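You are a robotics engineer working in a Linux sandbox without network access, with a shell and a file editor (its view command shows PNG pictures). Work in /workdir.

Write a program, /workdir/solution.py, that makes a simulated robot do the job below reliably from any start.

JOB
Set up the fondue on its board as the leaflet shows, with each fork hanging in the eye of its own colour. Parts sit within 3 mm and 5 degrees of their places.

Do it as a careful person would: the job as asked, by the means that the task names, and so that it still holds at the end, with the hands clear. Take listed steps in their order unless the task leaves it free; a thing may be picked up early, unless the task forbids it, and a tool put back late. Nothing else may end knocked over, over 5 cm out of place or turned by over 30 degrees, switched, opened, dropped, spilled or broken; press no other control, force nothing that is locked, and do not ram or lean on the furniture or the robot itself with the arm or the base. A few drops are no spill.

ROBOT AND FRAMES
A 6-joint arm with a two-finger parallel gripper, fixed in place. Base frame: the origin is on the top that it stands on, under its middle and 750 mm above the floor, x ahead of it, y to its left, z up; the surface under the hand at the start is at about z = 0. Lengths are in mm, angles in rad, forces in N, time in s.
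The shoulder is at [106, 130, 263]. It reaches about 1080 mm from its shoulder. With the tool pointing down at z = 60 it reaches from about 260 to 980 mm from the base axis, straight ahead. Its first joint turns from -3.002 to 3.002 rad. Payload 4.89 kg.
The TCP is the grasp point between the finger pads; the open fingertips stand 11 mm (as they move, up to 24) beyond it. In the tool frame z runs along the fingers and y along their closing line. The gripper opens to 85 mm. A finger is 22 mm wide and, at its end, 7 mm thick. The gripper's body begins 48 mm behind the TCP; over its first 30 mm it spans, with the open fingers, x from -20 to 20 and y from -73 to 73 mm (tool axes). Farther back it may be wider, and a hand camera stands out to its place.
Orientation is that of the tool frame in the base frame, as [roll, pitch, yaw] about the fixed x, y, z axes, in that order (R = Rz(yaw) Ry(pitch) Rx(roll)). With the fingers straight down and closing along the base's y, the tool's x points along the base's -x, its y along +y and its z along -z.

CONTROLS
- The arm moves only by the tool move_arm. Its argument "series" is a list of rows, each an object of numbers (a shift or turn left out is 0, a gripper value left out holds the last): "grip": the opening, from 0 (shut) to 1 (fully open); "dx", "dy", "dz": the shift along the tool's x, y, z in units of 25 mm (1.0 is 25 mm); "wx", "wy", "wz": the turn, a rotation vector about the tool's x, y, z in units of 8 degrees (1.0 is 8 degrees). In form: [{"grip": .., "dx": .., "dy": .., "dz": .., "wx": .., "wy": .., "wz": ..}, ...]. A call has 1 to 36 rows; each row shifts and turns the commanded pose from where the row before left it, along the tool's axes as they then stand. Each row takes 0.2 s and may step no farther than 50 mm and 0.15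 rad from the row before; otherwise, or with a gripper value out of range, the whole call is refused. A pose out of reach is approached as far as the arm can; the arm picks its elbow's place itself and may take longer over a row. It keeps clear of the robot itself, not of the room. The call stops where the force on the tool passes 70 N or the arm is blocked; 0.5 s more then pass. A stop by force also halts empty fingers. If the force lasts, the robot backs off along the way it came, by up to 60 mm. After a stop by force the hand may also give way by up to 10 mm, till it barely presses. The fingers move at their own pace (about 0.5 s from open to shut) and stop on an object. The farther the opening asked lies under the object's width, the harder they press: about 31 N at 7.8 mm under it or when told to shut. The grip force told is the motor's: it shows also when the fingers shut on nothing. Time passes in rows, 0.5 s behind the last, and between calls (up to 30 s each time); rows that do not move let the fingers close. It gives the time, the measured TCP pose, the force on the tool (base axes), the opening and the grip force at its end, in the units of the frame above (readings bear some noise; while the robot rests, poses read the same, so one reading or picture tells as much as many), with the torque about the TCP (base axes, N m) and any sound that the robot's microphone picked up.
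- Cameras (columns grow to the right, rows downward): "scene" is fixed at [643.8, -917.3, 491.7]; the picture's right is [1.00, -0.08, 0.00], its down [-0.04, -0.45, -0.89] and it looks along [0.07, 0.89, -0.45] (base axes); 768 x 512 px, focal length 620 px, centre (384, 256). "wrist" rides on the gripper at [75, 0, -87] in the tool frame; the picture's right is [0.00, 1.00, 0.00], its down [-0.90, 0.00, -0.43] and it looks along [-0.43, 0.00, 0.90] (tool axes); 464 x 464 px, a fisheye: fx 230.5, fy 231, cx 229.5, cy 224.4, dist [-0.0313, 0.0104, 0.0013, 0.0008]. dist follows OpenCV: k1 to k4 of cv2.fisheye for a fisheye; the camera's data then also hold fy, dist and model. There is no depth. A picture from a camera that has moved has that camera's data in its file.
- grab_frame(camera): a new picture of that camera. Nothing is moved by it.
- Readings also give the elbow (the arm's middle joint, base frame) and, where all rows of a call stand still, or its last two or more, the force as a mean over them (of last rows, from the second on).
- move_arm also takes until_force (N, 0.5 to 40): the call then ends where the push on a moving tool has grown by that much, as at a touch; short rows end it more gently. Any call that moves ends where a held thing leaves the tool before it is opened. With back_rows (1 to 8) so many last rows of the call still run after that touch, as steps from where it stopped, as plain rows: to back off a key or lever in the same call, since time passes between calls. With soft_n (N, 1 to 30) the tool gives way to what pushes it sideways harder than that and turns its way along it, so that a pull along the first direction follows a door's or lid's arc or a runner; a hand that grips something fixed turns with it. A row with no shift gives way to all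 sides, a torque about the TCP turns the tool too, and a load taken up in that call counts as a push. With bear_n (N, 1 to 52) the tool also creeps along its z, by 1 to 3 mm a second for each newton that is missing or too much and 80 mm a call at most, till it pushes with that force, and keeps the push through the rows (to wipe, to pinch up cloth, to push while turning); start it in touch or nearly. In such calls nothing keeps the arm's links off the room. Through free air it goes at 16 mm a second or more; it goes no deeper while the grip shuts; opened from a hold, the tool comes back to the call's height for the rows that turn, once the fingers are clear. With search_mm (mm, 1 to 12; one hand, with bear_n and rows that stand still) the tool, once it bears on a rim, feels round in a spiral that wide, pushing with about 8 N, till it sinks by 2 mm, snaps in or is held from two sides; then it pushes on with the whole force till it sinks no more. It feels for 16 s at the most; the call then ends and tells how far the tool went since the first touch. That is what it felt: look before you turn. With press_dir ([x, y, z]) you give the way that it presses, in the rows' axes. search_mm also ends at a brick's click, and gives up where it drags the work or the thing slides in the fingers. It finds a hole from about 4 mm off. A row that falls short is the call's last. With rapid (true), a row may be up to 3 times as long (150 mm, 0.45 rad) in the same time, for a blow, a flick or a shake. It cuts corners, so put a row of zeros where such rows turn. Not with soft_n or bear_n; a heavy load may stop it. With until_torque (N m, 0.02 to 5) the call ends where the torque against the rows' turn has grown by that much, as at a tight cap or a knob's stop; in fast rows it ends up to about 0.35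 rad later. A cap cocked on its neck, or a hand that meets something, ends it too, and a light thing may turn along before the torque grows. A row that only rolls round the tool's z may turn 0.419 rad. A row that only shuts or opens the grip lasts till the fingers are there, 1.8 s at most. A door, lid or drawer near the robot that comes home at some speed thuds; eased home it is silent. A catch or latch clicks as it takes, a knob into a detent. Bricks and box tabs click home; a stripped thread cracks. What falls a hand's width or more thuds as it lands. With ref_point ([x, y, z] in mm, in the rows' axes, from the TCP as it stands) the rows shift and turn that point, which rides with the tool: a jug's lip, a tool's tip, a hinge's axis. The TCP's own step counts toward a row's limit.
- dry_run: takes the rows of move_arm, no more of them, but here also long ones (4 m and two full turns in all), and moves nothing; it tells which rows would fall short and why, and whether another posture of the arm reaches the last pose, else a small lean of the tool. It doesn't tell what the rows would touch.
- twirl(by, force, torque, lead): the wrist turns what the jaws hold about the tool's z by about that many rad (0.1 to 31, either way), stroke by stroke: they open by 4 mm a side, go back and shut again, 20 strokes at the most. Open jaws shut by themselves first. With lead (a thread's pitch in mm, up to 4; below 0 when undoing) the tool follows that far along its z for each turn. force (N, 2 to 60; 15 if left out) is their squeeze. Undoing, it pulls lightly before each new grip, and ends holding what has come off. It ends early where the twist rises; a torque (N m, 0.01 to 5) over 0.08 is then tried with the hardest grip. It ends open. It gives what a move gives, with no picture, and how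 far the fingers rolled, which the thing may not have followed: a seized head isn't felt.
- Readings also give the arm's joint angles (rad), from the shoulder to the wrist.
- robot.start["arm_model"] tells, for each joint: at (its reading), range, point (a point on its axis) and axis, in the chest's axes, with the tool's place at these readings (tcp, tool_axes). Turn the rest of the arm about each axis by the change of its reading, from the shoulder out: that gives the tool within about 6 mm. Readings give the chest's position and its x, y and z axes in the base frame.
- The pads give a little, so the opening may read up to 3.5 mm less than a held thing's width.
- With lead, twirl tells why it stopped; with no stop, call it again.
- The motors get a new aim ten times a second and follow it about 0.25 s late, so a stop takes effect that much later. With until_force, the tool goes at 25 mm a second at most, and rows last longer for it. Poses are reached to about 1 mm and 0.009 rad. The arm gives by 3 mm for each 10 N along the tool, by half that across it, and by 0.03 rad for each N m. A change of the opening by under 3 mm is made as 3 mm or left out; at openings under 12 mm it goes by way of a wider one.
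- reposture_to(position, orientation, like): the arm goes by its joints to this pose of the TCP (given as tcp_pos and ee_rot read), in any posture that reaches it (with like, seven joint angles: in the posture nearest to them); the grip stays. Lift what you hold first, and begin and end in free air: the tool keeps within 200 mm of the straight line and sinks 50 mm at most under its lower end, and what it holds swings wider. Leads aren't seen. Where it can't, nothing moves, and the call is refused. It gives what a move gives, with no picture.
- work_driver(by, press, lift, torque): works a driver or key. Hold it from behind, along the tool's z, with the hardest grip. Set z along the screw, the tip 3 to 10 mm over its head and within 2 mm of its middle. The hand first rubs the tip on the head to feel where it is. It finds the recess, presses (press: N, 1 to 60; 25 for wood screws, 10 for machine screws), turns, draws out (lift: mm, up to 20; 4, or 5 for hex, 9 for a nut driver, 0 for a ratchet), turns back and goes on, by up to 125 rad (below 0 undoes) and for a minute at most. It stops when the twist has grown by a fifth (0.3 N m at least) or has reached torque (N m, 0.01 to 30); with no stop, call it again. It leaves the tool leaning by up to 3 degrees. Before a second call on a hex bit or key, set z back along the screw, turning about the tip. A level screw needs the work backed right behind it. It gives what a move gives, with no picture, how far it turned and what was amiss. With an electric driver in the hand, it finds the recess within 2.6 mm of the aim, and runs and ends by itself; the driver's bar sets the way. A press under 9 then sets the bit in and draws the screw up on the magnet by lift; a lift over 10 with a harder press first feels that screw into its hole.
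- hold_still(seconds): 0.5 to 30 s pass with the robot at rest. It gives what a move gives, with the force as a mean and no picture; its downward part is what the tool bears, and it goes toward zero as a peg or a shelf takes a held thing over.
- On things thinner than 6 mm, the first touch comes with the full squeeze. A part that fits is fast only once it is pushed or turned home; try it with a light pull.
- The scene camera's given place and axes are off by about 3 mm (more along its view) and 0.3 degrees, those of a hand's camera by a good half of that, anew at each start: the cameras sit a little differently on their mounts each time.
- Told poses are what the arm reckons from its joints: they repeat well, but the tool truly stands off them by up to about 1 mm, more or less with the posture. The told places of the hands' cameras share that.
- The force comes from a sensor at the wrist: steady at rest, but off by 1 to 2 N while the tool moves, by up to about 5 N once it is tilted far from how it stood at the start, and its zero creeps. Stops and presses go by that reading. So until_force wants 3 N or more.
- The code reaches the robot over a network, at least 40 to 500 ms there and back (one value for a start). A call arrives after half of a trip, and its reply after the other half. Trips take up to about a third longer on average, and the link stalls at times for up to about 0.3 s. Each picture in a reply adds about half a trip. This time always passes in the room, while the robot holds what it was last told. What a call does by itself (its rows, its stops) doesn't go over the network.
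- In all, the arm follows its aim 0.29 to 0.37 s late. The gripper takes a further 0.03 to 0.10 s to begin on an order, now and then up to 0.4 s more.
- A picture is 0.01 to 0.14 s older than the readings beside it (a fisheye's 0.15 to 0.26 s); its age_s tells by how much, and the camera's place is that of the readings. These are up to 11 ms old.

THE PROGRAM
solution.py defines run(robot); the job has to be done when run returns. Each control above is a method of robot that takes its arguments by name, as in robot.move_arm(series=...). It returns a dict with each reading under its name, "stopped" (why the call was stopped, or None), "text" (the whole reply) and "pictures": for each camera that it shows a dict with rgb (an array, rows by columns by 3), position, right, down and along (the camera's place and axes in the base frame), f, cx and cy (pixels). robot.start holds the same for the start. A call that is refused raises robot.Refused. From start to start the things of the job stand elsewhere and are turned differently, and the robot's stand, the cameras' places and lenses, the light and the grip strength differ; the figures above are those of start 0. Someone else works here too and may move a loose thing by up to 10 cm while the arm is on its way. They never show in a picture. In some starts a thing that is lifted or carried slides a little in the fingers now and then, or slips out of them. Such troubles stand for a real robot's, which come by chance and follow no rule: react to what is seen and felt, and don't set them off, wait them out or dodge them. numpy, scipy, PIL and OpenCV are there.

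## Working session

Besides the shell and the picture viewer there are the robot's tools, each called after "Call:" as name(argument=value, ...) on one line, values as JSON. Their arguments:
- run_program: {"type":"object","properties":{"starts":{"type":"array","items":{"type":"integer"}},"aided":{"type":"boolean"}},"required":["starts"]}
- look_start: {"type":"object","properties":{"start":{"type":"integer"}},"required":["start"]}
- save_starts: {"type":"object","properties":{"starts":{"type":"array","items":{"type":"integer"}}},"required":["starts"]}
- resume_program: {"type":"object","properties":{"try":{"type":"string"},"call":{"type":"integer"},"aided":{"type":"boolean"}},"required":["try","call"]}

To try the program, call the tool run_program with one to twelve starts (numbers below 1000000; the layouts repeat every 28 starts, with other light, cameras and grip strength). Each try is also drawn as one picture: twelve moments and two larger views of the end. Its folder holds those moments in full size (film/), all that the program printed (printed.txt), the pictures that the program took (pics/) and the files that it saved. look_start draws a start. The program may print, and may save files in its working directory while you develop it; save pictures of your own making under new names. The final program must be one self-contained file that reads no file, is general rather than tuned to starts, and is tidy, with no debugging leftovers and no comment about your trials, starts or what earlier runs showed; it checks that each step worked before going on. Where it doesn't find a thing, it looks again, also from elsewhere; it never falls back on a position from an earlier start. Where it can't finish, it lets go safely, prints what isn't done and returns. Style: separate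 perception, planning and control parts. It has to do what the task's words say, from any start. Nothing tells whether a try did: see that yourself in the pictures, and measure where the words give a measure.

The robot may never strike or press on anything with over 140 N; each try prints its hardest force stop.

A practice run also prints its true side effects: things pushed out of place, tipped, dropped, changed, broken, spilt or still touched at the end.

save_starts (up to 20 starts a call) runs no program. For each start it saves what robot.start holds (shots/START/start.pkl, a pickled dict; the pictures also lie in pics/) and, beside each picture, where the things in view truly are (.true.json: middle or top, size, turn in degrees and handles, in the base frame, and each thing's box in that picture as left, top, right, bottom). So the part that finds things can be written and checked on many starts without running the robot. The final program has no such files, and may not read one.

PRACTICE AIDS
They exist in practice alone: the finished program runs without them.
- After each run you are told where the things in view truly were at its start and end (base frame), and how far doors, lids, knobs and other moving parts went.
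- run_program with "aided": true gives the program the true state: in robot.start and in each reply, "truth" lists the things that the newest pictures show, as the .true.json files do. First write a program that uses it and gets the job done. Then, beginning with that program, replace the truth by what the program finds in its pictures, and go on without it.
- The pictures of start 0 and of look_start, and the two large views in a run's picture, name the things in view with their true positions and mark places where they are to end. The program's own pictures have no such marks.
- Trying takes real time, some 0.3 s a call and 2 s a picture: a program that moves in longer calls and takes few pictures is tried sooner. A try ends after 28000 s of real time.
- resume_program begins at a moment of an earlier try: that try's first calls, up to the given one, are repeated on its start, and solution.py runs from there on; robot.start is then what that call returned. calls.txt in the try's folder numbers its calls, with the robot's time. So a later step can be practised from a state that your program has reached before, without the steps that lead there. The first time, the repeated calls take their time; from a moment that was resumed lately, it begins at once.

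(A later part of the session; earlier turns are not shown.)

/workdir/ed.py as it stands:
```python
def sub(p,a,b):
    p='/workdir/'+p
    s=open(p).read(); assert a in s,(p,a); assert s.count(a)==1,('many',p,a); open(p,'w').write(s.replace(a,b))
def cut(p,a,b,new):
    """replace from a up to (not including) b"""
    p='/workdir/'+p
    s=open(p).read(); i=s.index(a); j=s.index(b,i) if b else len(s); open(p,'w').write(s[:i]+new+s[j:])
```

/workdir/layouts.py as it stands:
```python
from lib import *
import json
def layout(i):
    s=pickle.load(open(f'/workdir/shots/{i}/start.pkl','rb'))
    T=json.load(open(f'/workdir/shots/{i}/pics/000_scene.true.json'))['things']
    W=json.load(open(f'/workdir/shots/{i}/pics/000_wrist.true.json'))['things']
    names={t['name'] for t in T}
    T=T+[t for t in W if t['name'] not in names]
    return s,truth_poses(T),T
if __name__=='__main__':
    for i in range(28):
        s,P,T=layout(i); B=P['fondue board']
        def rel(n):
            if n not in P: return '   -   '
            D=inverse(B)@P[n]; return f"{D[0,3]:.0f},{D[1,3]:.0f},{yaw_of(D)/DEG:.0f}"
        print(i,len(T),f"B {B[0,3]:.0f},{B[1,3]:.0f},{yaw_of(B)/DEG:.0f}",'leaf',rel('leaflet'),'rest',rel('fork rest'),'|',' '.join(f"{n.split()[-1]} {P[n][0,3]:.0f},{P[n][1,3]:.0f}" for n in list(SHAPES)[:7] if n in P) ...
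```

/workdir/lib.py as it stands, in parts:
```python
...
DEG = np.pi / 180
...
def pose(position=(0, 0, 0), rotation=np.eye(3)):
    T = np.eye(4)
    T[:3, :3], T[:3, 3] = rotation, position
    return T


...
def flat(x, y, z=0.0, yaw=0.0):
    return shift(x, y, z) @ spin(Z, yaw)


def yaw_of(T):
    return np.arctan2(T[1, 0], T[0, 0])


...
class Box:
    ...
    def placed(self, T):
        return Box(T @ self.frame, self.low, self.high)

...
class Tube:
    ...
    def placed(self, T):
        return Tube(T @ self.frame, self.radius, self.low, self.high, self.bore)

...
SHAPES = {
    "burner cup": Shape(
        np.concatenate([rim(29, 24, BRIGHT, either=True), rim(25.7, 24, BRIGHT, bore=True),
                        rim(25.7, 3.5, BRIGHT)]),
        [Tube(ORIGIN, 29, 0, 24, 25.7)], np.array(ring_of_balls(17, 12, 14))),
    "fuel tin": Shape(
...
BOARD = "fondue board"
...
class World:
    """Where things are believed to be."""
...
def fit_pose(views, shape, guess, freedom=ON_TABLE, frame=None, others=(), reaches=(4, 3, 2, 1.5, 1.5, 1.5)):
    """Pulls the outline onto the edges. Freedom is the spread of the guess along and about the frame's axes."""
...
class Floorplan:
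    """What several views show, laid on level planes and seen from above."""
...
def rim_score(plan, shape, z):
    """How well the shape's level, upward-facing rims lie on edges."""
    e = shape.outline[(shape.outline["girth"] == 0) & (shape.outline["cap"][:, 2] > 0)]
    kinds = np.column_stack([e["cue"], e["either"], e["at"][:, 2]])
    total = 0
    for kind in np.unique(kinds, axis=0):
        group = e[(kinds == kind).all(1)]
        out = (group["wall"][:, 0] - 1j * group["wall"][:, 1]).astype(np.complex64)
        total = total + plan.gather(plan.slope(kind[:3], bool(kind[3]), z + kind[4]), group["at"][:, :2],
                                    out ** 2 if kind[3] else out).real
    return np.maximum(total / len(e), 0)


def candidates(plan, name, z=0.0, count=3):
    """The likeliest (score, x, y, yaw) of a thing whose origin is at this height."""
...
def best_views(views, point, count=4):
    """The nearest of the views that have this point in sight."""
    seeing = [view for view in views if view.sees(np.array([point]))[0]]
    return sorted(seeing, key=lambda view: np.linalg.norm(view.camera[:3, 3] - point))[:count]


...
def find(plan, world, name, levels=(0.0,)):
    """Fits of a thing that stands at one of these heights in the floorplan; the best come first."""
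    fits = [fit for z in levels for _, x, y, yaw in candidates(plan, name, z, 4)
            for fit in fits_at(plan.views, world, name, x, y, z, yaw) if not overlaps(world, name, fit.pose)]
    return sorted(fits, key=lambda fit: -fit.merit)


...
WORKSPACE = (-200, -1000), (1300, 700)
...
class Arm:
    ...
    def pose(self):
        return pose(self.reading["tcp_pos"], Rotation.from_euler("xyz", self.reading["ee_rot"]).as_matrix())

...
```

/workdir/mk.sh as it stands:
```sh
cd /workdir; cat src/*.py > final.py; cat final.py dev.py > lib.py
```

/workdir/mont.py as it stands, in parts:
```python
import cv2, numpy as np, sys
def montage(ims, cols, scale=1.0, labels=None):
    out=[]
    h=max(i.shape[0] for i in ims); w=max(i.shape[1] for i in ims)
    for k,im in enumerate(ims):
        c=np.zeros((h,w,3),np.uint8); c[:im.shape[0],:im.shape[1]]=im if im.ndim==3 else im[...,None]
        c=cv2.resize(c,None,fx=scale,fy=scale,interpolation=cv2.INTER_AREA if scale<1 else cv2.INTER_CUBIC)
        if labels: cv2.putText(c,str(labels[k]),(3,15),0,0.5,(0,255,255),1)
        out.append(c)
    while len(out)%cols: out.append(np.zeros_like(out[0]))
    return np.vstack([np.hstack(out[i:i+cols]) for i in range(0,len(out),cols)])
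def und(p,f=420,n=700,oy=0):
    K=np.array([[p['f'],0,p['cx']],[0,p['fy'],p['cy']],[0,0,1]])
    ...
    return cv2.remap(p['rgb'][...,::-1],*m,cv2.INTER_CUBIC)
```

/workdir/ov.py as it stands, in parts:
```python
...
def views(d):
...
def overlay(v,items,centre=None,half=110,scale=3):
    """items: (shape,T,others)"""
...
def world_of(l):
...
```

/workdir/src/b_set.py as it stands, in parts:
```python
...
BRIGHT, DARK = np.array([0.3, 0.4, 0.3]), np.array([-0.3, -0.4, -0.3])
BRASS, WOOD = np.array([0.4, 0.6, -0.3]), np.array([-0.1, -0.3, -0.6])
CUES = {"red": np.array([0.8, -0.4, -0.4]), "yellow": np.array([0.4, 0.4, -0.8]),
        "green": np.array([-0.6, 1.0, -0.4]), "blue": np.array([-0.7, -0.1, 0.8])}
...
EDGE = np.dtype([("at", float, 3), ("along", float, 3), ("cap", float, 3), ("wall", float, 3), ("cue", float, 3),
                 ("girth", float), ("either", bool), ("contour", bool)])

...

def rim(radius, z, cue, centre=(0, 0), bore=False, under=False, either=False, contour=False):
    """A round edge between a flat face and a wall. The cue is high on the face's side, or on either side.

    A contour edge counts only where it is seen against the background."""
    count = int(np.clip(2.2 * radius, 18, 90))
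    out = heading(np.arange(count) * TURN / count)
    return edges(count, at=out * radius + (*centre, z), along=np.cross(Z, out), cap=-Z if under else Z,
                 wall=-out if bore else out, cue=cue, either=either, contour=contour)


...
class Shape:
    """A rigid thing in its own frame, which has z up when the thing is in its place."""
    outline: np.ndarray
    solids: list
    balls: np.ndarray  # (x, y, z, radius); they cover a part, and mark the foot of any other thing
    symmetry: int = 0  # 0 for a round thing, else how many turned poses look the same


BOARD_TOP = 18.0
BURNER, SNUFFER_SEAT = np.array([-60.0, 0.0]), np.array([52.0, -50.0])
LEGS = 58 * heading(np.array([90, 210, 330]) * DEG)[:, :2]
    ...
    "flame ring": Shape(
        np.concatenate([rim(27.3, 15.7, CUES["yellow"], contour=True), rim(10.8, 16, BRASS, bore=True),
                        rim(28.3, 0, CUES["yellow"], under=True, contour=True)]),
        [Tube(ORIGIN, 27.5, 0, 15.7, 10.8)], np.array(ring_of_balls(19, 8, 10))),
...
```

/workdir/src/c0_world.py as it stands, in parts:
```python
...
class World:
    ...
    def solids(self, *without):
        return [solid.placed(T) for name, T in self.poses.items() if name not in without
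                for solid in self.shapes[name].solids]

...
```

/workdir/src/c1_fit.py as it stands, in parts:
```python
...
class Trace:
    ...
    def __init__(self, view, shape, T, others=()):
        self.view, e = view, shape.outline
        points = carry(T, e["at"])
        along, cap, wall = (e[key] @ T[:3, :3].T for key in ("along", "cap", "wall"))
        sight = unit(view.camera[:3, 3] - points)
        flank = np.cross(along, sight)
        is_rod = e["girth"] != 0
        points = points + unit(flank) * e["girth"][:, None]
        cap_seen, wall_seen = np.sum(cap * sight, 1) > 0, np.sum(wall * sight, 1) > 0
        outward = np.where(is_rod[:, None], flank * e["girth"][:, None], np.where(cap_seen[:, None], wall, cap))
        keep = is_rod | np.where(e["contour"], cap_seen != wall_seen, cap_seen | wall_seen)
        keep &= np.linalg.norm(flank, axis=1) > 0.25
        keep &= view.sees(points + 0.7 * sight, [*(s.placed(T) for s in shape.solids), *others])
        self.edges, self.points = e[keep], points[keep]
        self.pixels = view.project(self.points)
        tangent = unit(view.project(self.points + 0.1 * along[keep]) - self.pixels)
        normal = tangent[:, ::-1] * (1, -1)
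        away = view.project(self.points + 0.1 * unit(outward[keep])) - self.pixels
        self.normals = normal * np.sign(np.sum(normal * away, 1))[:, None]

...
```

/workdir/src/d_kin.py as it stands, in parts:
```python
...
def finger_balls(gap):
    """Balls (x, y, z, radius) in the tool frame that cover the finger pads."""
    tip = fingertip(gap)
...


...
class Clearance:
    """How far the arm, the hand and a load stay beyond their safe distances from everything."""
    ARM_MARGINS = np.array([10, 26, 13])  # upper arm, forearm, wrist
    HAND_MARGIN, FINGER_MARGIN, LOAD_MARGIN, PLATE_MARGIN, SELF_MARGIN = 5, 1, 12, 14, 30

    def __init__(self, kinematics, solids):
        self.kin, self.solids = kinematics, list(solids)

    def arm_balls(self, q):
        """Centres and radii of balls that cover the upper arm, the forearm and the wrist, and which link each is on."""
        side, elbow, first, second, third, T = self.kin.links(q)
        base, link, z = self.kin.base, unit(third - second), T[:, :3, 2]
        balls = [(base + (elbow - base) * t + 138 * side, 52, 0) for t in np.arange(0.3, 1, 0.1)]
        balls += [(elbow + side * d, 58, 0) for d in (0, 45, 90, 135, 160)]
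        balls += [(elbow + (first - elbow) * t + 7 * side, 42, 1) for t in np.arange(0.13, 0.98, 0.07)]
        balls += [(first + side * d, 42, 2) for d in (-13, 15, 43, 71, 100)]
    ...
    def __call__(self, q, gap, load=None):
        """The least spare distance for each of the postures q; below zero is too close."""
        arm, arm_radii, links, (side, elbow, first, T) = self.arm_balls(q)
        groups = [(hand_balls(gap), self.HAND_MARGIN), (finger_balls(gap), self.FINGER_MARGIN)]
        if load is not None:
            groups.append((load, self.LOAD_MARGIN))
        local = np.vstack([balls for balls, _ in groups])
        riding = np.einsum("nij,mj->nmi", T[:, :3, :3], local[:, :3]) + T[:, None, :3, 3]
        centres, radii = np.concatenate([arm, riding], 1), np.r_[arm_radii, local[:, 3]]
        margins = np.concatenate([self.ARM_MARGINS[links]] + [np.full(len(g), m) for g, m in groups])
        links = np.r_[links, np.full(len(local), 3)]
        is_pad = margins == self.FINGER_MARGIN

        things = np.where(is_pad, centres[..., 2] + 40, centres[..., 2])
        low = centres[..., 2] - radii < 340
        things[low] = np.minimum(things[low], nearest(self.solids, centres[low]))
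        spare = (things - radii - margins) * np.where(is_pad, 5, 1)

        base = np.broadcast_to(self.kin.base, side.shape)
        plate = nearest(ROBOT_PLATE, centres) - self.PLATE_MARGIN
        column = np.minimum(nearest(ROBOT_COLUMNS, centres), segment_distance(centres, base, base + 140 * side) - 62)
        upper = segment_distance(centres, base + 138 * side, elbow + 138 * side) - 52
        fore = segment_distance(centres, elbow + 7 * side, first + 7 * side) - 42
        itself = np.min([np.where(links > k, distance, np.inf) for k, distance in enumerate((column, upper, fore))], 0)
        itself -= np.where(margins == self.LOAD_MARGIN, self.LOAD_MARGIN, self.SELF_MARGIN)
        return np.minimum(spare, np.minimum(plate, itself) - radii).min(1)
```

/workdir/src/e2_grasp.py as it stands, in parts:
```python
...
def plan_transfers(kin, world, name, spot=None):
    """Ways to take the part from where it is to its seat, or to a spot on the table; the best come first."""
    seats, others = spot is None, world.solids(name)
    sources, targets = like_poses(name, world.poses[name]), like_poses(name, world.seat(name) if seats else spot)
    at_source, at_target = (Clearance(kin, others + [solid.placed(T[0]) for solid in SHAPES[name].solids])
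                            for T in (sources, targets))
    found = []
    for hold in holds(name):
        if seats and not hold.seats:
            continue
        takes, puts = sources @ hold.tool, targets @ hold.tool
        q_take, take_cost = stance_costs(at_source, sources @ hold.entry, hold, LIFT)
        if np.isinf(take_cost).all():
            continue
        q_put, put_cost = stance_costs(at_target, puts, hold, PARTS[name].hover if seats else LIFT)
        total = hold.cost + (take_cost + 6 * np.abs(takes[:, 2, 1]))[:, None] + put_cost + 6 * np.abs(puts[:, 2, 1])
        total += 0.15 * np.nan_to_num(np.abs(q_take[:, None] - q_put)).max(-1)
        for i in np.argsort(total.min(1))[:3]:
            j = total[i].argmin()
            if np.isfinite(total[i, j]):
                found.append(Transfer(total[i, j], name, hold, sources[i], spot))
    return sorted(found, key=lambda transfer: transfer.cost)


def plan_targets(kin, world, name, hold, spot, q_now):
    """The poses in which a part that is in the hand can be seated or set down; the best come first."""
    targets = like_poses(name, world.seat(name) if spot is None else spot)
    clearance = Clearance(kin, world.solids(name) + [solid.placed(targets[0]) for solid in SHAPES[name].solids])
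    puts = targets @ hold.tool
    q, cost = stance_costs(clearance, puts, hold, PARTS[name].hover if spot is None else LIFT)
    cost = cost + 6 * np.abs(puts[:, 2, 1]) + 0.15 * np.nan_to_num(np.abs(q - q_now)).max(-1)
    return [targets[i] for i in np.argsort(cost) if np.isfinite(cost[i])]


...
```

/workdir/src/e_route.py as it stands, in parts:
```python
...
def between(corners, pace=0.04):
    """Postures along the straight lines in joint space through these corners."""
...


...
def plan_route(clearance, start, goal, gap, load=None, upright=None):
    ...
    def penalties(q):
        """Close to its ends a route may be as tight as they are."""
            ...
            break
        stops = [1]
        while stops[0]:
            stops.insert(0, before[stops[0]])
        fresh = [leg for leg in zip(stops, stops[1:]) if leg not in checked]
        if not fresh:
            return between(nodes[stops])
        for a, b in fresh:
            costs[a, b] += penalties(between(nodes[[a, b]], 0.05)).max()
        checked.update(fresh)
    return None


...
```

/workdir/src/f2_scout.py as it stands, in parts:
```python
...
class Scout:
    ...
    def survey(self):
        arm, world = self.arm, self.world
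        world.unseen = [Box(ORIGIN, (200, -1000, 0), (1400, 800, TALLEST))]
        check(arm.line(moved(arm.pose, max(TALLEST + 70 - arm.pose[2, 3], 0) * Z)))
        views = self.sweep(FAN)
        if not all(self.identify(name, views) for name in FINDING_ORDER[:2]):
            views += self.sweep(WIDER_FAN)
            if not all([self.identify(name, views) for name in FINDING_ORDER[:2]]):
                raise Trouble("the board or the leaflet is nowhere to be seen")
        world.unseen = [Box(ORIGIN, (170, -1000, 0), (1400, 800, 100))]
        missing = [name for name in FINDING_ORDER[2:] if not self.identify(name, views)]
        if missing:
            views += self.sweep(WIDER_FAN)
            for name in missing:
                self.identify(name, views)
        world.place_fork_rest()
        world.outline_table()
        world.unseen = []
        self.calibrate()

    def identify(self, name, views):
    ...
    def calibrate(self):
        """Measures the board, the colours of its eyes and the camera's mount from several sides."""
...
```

```bash
cd /workdir; cat runs/015_start47/events.txt; tail -5 runs/015_start47/sends.txt
```

```text
8 47s identify fondue board True err -1.8,1.3,0.9 tilt 0
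8 47s identify leaflet True
8 47s identify pot lid True err -0.9,2.3,0.7 tilt 0
10 64s identify fondue pot True err -1.1,0.4,0.5 tilt 0
12 79s identify iron stand True err 0.3,-0.6,0.6 tilt 0
12 79s identify red fork True err 3.8,3.0,0.0 tilt 90
14 95s identify yellow fork True err -0.0,1.3,0.1 tilt 90
14 95s identify green fork True err 3.6,2.8,0.0 tilt 90
16 109s identify blue fork True err -0.1,1.2,0.1 tilt 90
18 122s identify fuel tin True err 1.3,-0.8,0.1 tilt 0
20 136s identify flame ring False
26 176s identify snuffer True err 1.5,-0.6,0.6 tilt 0 cpu 8
28 192s identify burner cup True err 1.2,-0.2,0.1 tilt 0
34 234s STOP stopped in row 24: the force on the tool passed its limit at 88 N (the readings are from after the stop); the commanded pose is now the measured one at [ 584.  -300.9  265.2] f [ 0.4 -0.1  0.4]
30 209.1 n11 p[669.4  45.  350.4] off[-1.2 -0.1  1.7] 0.4 f[-0.2 -0.3  1.1] t[0.06, -0.05, -0.01] gap 85.0 0.0 
31 214.6 n12 p[788.2  50.8 363.6] off[-0.1 -0.3 -0.1] 0.4 f[-1.1  0.   0. ] t[0.0, -0.17, -0.01] gap 85.0 0.0 
32 220.2 n13 p[537.9 401.5 356.5] off[-0.8 -0.4  0. ] 0.1 f[-0.7 -0.4  1. ] t[0.07, -0.1, -0.01] gap 85.0 0.0 
33 224.8 n8 p[280.5 380.2 340.5] off[ 0.4 -1.2 -0.4] 0.4 f[ 1.   0.3 -1. ] t[-0.04, 0.14, 0.0] gap 85.0 0.2 
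34 234.4 n32 p[ 584.  -300.9  265.2] off[163.6 313.3 117.1] 22.8 f[ 0.4 -0.1  0.4] t[0.04, 0.05, -0.02] gap 85.0 0.1 stopped in row 24: the force on the tool passed its limit at 88 N (the readings are from after the stop); the commanded pose is now the measured one
```

View /workdir/runs/015_start47/film.png

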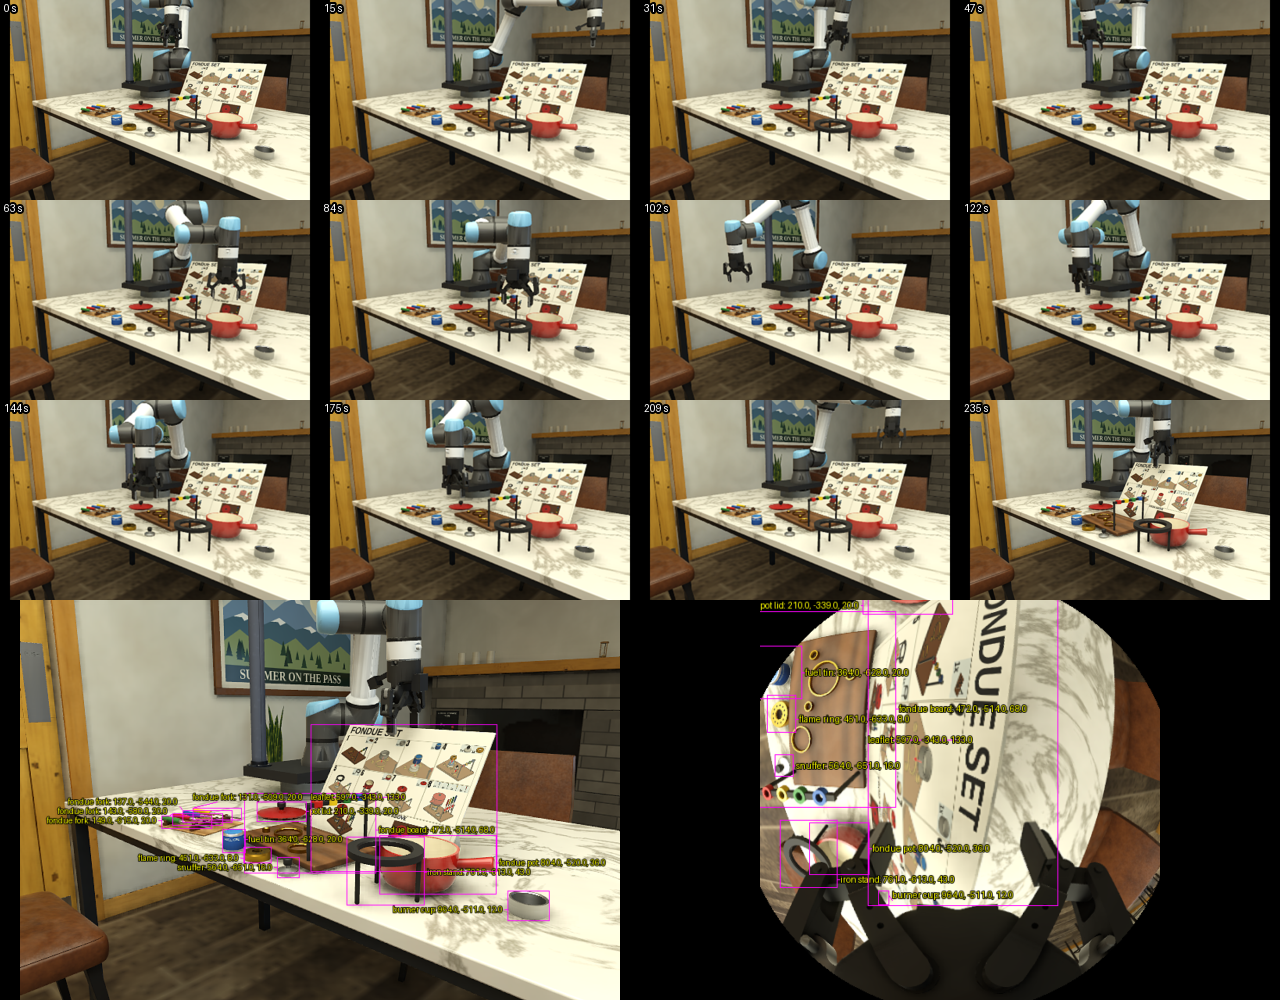

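```bash
cd /workdir; cat > t20.py <<'E'
from ov import *
L,V=views('015_start47')
w=world_of(L[-1])
for n,T in w.poses.items(): print(n,T[:3,3],yaw_of(T)/DEG)
w0=World(); w0.poses[BOARD]=w.poses[BOARD]
plan=Floorplan(V[:9],*WORKSPACE,5)
print(candidates(plan,'leaflet',0,4))
for f in find(plan,w0,'leaflet'): print(f.pose[:3,3],yaw_of(f.pose)/DEG,f.support,f.points)
w.poses.pop('flame ring',None)
for k in (9,21,34):
  plan=Floorplan(V[:k],*WORKSPACE,2)
  print(np.array(candidates(plan,'flame ring',0,4)))
  for f in find(plan,w,'flame ring'): print(f.pose[:3,3],yaw_of(f.pose)/DEG,f.support,f.points)
f=fit_pose(best_views(V,np.array([452,-628,20.])),SHAPES['flame ring'],flat(452,-628)); print(f.pose[:3,3],f.support,f.points)
ims=[overlay(v,[(SHAPES['flame ring'],f.pose,[])],half=50,scale=4) for v in best_views(V,np.array([452,-628,20.]),3)+best_views(V[:9],np.array([452,-628,20.]),3)]
cv2.imwrite('v/a.png',montage(ims,3,1.0,['']*6))
E
python t20.py
```

```text
fondue board [ 487.81 -431.31   -0.41] -12.69829643232995
leaflet [ 597.87 -142.71   -0.03] 0.2593691992641227
pot lid [ 210.89 -341.35   -0.16] -0.19316063253303986
fondue pot [ 776.64 -420.52   -0.51] -1.6517299953469742
iron stand [ 761.74 -611.38   -0.63] 45.049859771061705
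red fork [ 117.57 -586.77   20.  ] -80.04405297105895
yellow fork [ 109.34 -514.07   19.87] -80.2152341042939
green fork [ 123.72 -621.42   19.97] -80.44727311420677
blue fork [ 115.45 -548.87   19.9 ] -80.47723166719754
fuel tin [ 362.71 -627.24   -0.09] -0.09600914916986054
snuffer [ 566.48 -622.42   -0.05] 3.233678883396128
burner cup [ 962.76 -510.8    -0.11] -0.0915927079256104
[(0.13034603343943105, np.float64(595.0), np.float64(-140.0), np.float64(0.0)), (0.11656942118957918, np.float64(115.0), np.float64(-310.0), np.float64(2.5132741228718345)), (0.11019912904577432, np.float64(145.0), np.float64(-215.0), np.float64(5.654866776461628)), (0.08170746792159485, np.float64(180.0), np.float64(-220.0), np.float64(5.515240436302081))]
[ 597.87 -142.71   -0.03] 0.2593691992641227 0.49210255765817473 294
[ 146.13 -210.07    0.  ] -36.90080506048035 0.18109484375063514 79
[ 116.46 -309.66    0.  ] 143.39704084993528 0.07860612558779875 171
[ 169.61 -220.05   -0.  ] -39.572450415004774 0.040291306907351804 85
[[   0.24   68.   -508.      0.  ]
 [   0.23  454.   -624.      0.  ]
 [   0.18  120.   -516.      0.  ]
 [   0.14  526.   -492.      0.  ]]
[ 454.56 -627.     -0.02] -0.02804378747577139 0.5067015826808501 283
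[ 119.73 -518.49    0.01] 0.004349277263621379 0.20987566412486916 226
[  71.16 -504.76    0.  ] 0.0015243710188493195 0.18835930700192038 142
[[   0.23   62.   -508.      0.  ]
 [   0.17  120.   -516.      0.  ]
 [   0.17  446.   -626.      0.  ]
 [   0.14  216.   -598.      0.  ]]
[ 449.76 -628.37   -0.03] -0.011858206957272808 0.20742350531720422 330
[ 119.87 -518.51    0.01] -0.006755455902628144 0.12146191788556253 303
[  60.37 -506.73    0.  ] -0.0020533034504325726 0.09902276490767056 286
[ 215.91 -597.39    0.  ] -0.0030747432515993694 0.07764741684852837 299
[[   0.23   62.   -508.      0.  ]
 [   0.22  452.   -624.      0.  ]
 [   0.18  528.   -490.      0.  ]
 [   0.17  120.   -516.      0.  ]]
[ 453.09 -628.09   -0.04] -0.11243742049106258 0.288676709066151 334
[ 119.87 -518.51    0.01] -0.006755455902628144 0.12146191788556253 303
[  60.37 -506.73    0.  ] -0.0020533034504325726 0.09902276490767056 286
[ 452.84 -629.03   -0.01] 0.35441353937853937 334
```

View /workdir/v/a.png

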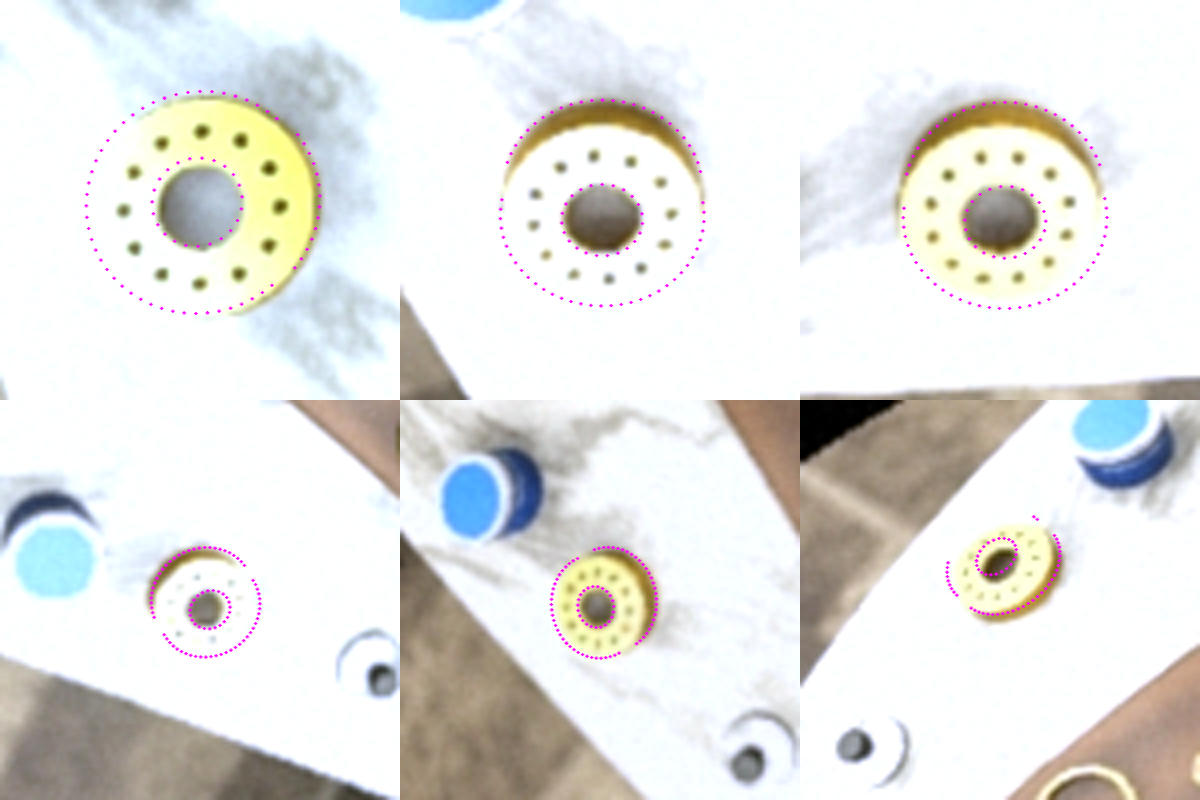

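```bash
cd /workdir; ls runs/015_start47 runs/015_start47/pics | head -30; cat runs/015_start47/printed.txt | head; cat runs/015_start44/events.txt | sed -n 1,200p | cut -c1-110 | grep -n -i -A8 "TROUBLE\|leaflet" | head -60; cat t16.py; cat t6.py; cat data.py | head -30
```

```text
runs/015_start47:
calls.txt
events.txt
film
film.png
pics
printed.txt
sends.txt
solution.py
views.pkl

runs/015_start47/pics:
000_scene.json
000_scene.png
000_wrist.json
000_wrist.png
006_wrist.json
006_wrist.png
011_wrist.json
011_wrist.png
016_wrist.json
016_wrist.png
021_wrist.json
021_wrist.png
026_wrist.json
026_wrist.png
031_wrist.json
031_wrist.png
036_wrist.json
036_wrist.png
Not done: stopped in row 24: the force on the tool passed its limit at 88 N (the readings are from after the stop); the commanded pose is now the measured one

2:8 44s identify leaflet True
3-8 44s identify pot lid True err -0.1,2.1,0.7 tilt 0
4-8 44s identify fondue pot True err 0.5,1.1,0.3 tilt 0
5-8 44s identify iron stand True err 0.7,1.1,0.6 tilt 0
6-8 44s identify red fork True err 5.2,1.6,0.0 tilt 90
7-8 44s identify yellow fork True err 1.4,2.5,0.1 tilt 90
8-8 44s identify green fork True err 3.6,2.4,0.0 tilt 90
9-8 44s identify blue fork True err 0.8,2.4,0.0 tilt 90
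10-8 44s identify fuel tin True err 0.6,1.1,0.1 tilt 0
--
122:59 368s TROUBLE pot lid: stopped in row 4: the held thing left the tool; the commanded pose is now the measure
123-61 381s search pot lid  err 0.4,0.7,0.7 tilt 0
124-61 381s recover pot lid  err 0.4,0.7,0.7 tilt 0
125-61 384s approach  pot lid cost 0.5 lean 0 w 25.5 seat
126-62 386s fit pot lid 0.94/111 err 0.3,0.5,0.8 tilt 0
127-62 386s fit pot lid 0.94/111 err 0.3,0.5,0.8 tilt 0
128-63 388s fit pot lid 0.95/199 err 0.3,0.6,1.0 tilt 0
129-63 388s fit pot lid 0.96/89 err 0.3,0.6,1.0 tilt 0
130-64 396s watch_load pot lid  err -0.4,1.3,0.4 tilt 0
from data import *
import time
ORDER=[BOARD,'leaflet','pot lid','fondue pot','iron stand',*FORKS,'fuel tin','flame ring','snuffer','burner cup']
for d in SURVEYS:
    s,V,P=load(d,6); t=time.time(); w=World(); out=[]
    coarse=Floorplan(V,(-100,-900),(1300,700),5); fine=Floorplan(V,(0,-800),(1200,550),2)
    for n in ORDER:
        F=find(coarse if n in(BOARD,'leaflet') else fine,w,n,(20,) if n in FORKS else (0,))
        lab=n.split()[0 if 'fork' in n else -1]
        if not F: out.append(lab+' none'); continue
        w.poses[n]=F[0].pose
        if n not in P: continue
        def err(f):
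            e=np.linalg.norm((f.pose-P[n])[:3,3]); sym=w.shapes[n].symmetry
            a=np.arccos(np.clip(f.pose[:3,2]@P[n][:3,2],-1,1)) if n in FORKS else abs(wrap(yaw_of(f.pose)-yaw_of(P[n]),TURN/sym)) if sym else 0
            return e+a*60
        good=[f.merit for f in F if err(f)<12]+[0]; bad=[f.merit for f in F if err(f)>=12]+[0]
        out.append(f"{lab} {100*good[0]:.0f}/{100*bad[0]:.0f}"+('!!' if bad[0]>=good[0] else ''))
    print(s,' '.join(out),''.join(c[0] for c in read_eye_colours(V,w.poses[BOARD])),f'{time.time()-t:.0f}s',flush=True)
from layouts import *
import time,sys,os
LEAF={0:(502,327,63),1:(677,176,-7),2:(583,123,-4),6:(701,161,-12),19:(597,-145,1),21:(731,98,6),23:(507,329,51),25:(477,303,35),27:(592,362,40),16:(635,-143,-4)}
for i in (map(int,sys.argv[1:]) if sys.argv[1:] else range(28)):
    s,P,T=layout(i); w=truth_world(T); kin=Kinematics(s); out=[]; t=time.time()
    if i in LEAF: x,y,a=LEAF[i]; w.poses['leaflet']=flat(x,y,0,a*DEG); w.outline_table()
    if 'leaflet' not in w.poses: continue
    for n in list(PARTS)[:int(os.environ.get("N",11))]:
      for k in range(4):
        pr,c=plan_move(kin,w,n); S=plan_leaflet_shift(kin,w,n,pr)
        if S is not None: out.append(f"LEAF{difference(w.poses['leaflet'],S)[[1,5]]*(1,57.3)} {pr:.1f}"); w.poses['leaflet']=S; pr,c=plan_move(kin,w,n); out.append(f'{pr:.1f}')
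        lab=lambda n:n.split()[0 if n in FORKS else -1]
        if not c: out.append(f'{lab(n)} NONE'); w.poses[n]=w.seat(n); break
        b=c[0]; tk=b.source@b.hold.entry
        if (b.cost>2.9 or "cup" in n) or b.spot is not None: out.append(f"{lab(b.name)}{'' if b.spot is None else '->%d,%d'%tuple(b.spot[:2,3])} {b.cost:.1f}/{np.arccos(min(1,-tk[2,2]))/DEG:.0f}"+('s' if b.hold.width<4 else '')+('w' if b.hold.width==6 and 'cup' in n else ''))
        w.poses[b.name]=w.seat(n) if b.spot is None else b.spot
        if b.spot is None: w.seated.append(n); break
    print(i,' '.join(out),f'{time.time()-t:.0f}s',flush=True)
from lib import *
import glob
LEAF={1:(677,176,-7),16:None,21:(731,98,6),23:(507,329,51),27:(593,361,40)}
def load(d,n=None):
    L,P=pickle.load(open(d+'/views.pkl','rb')); m=np.eye(4)
    s=int(d.split('start')[-1])
    if isinstance(P,dict) and 'leaflet' not in P and LEAF.get(s): x,y,a=LEAF[s]; P['leaflet']=flat(x,y,0,a*DEG)
    if s in(9,16) and '008_' in d: L=L[:7]
    return s,[View(l['pic'],l['tool'],l['gap'],m) for l in L[:n]],P
SURVEYS=sorted(glob.glob('/workdir/runs/00[78]_start*'))
```

```bash
cd /workdir; ls runs/015_start47/film; python - <<'E'
from ed import *
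sub('src/d_kin.py','''    HAND_MARGIN, FINGER_MARGIN, LOAD_MARGIN, PLATE_MARGIN, SELF_MARGIN = 5, 1, 12, 14, 30

    def __init__(self, kinematics, solids):
        self.kin, self.solids = kinematics, list(solids)
''','''    HAND_MARGIN, LOAD_MARGIN, PLATE_MARGIN, SELF_MARGIN = 5, 12, 14, 30

    def __init__(self, kinematics, solids, grasping=False):
        """For grasping, the pads may come down to the table and close to other things."""
        self.kin, self.solids, self.grasping = kinematics, list(solids), grasping
''')
sub('src/d_kin.py','''(finger_balls(gap), self.FINGER_MARGIN)]''','''(finger_balls(gap), 1 if self.grasping else 10)]''')
sub('src/d_kin.py','''        is_pad = margins == self.FINGER_MARGIN
''','''        is_pad = margins == 1
''')
sub('src/e2_grasp.py','''(Clearance(kin, others + [solid.placed(T[0]) for solid in SHAPES[name].solids])''','''(Clearance(kin, others + SHAPES[name].solids_at(T[0]), grasping=True)''')
sub('src/e2_grasp.py','''world.solids(name) + [solid.placed(targets[0]) for solid in SHAPES[name].solids])''','''world.solids(name) + SHAPES[name].solids_at(targets[0]), grasping=True)''')
sub('src/b_set.py','''turned poses look the same
''','''turned poses look the same

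    def solids_at(self, T):
        return [solid.placed(T) for solid in self.solids]
''')
sub('src/c0_world.py','''        return [solid.placed(T) for name, T in self.poses.items() if name not in without
                for solid in self.shapes[name].solids]''','''        return [solid for name, T in self.poses.items() if name not in without
                for solid in self.shapes[name].solids_at(T)]''')
sub('src/c1_fit.py','[*(s.placed(T) for s in shape.solids), *others]','[*shape.solids_at(T), *others]')
sub('src/e_route.py','''            costs[a, b] += penalties(between(nodes[[a, b]], 0.05)).max()''','''            farthest = np.linalg.norm(places[[a, b], :2], axis=1).max()
            costs[a, b] += penalties(between(nodes[[a, b]], 22 / max(farthest, 500))).max()''')
sub('src/b_set.py','''rim(10.8, 16, BRASS, bore=True),
                        rim(28.3, 0, CUES["yellow"], under=True, contour=True)]),''','''rim(10.8, 16, BRASS, bore=True),
                        rim(27.3, 15.7, BRIGHT, crease=True), rim(28.3, 0, WOOD, under=True, contour=True)]),''')
sub('src/b_set.py','''("either", bool), ("contour", bool)])''','''("either", bool), ("contour", bool), ("crease", bool)])''')
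sub('src/b_set.py','''def rim(radius, z, cue, centre=(0, 0), bore=False, under=False, either=False, contour=False):''','''def rim(radius, z, cue, centre=(0, 0), bore=False, under=False, **kind):''')
sub('src/b_set.py','''    A contour edge counts only where it is seen against the background."""''','''    A contour counts only where it is seen against the background, a crease only where both faces are seen."""''')
sub('src/b_set.py','''cue=cue, either=either, contour=contour)''','''cue=cue, **kind)''')
sub('src/c1_fit.py','''        keep = is_rod | np.where(e["contour"], cap_seen != wall_seen, cap_seen | wall_seen)
''','''        keep = is_rod | np.where(cap_seen & wall_seen, ~e["contour"], (cap_seen | wall_seen) & ~e["crease"])
''')
sub('src/f2_scout.py','''        missing = [name''','''        self.calibrate()
        missing = [name''')
sub('src/f2_scout.py','''        world.unseen = []
        self.calibrate()
''','''        world.unseen = []
''')
E
sh mk.sh
cat > t21.py <<'E'
from ov import *
import glob,lib
def variants():
    y=CUES['yellow']
    return {'old':[rim(27.3, 15.7, y, contour=True), rim(10.8, 16, BRASS, bore=True),rim(28.3, 0, y, under=True, contour=True)],
    'new':[SHAPES['flame ring'].outline],
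    'n2':[rim(27.3, 15.7, y, contour=True), rim(10.5, 16, BRASS, bore=True),rim(27.3, 15.7, BRIGHT, crease=True),rim(28.3, 0, np.array([0.2,0.1,-0.8]), under=True, contour=True)],
    'n3':[rim(27.3, 15.7, np.array([0.2,0.1,-0.8]), contour=True), rim(10.5, 16, BRASS, bore=True),rim(27.0, 15.7, BRIGHT, crease=True),rim(28.0, 0, np.array([0.2,0.1,-0.8]), under=True, contour=True)]}
for d in ['013_start28','013_start30','013_start53','014_start47','014_start34','015_start56','015_start44','015_start55']:
    L,V=views(d)
    t=[t for l in L[:9] for t in l['truth'] if t['name']=='flame ring'][0]; c=np.array(t['centre'])
    idx=[i for i,l in enumerate(L) if l['held']!='flame ring' and 'flame ring' not in l['seated']]
    near=best_views([V[i] for i in idx],c,2); far=best_views(V[:9],c,4); out=[]
    for k,o in variants().items():
        sh=Shape(np.concatenate(o),SHAPES['flame ring'].solids,None)
        for vs in (near,far):
            f=fit_pose(vs,sh,flat(*c[:2])); out.append(f"{f.support:.2f}"); 
        out.append('%.1f,%.1f |'%tuple(fit_pose(near,sh,flat(*c[:2])).pose[:2,3]-c[:2]))
    print(d,*out)
E
python t21.py
```

```text
00_0s.png
01_15s.png
02_31s.png
03_47s.png
04_63s.png
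05_84s.png
06_102s.png
07_122s.png
08_144s.png
09_175s.png
10_209s.png
11_235s.png
013_start28 0.68 0.88 0.2,-0.2 | 0.88 0.92 0.4,-0.3 | 0.89 0.92 0.4,-0.3 | 0.83 0.84 0.2,-0.3 |
013_start30 0.72 0.85 -0.5,0.1 | 0.92 0.87 -0.4,-0.2 | 0.90 0.92 -0.4,-0.3 | 0.84 0.84 -0.5,-0.1 |
013_start53 0.77 0.83 -0.7,0.6 | 0.89 0.84 -0.6,0.5 | 0.89 0.84 -0.5,0.5 | 0.82 0.80 -0.8,0.5 |
014_start47 0.61 0.67 0.1,0.5 | 0.73 0.76 0.2,0.7 | 0.77 0.76 0.3,0.6 | 0.75 0.74 0.3,0.9 |
014_start34 0.84 0.93 -0.6,0.1 | 0.87 0.91 -0.7,0.1 | 0.88 0.91 -0.6,0.0 | 0.88 0.88 -0.6,0.2 |
015_start56 0.70 0.79 -0.3,0.2 | 0.90 0.83 -0.2,0.1 | 0.89 0.84 -0.1,0.1 | 0.79 0.75 -0.4,0.1 |
015_start44 0.74 0.82 -0.1,0.1 | 0.88 0.84 -0.1,-0.1 | 0.88 0.84 -0.1,-0.2 | 0.83 0.80 -0.2,-0.0 |
015_start55 0.76 0.82 1.2,0.5 | 0.94 0.87 1.4,0.5 | 0.89 0.90 1.4,0.4 | 0.86 0.87 1.2,0.5 |
```

```bash
cd /workdir; python - <<'E'
from ed import *
sub('src/b_set.py','rim(10.8, 16, BRASS, bore=True)','rim(10.5, 16, BRASS, bore=True)')
sub('src/c2_find.py','''(shape.outline["cap"][:, 2] > 0)]''','''(shape.outline["cap"][:, 2] > 0) & ~shape.outline["crease"]]''')
sub('src/c2_find.py','candidates(plan, name, z, 4)','candidates(plan, name, z, 5)')
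E
sh mk.sh; cp lib.py solution.py; python -c "import lib"
```

```text
(no output)
```

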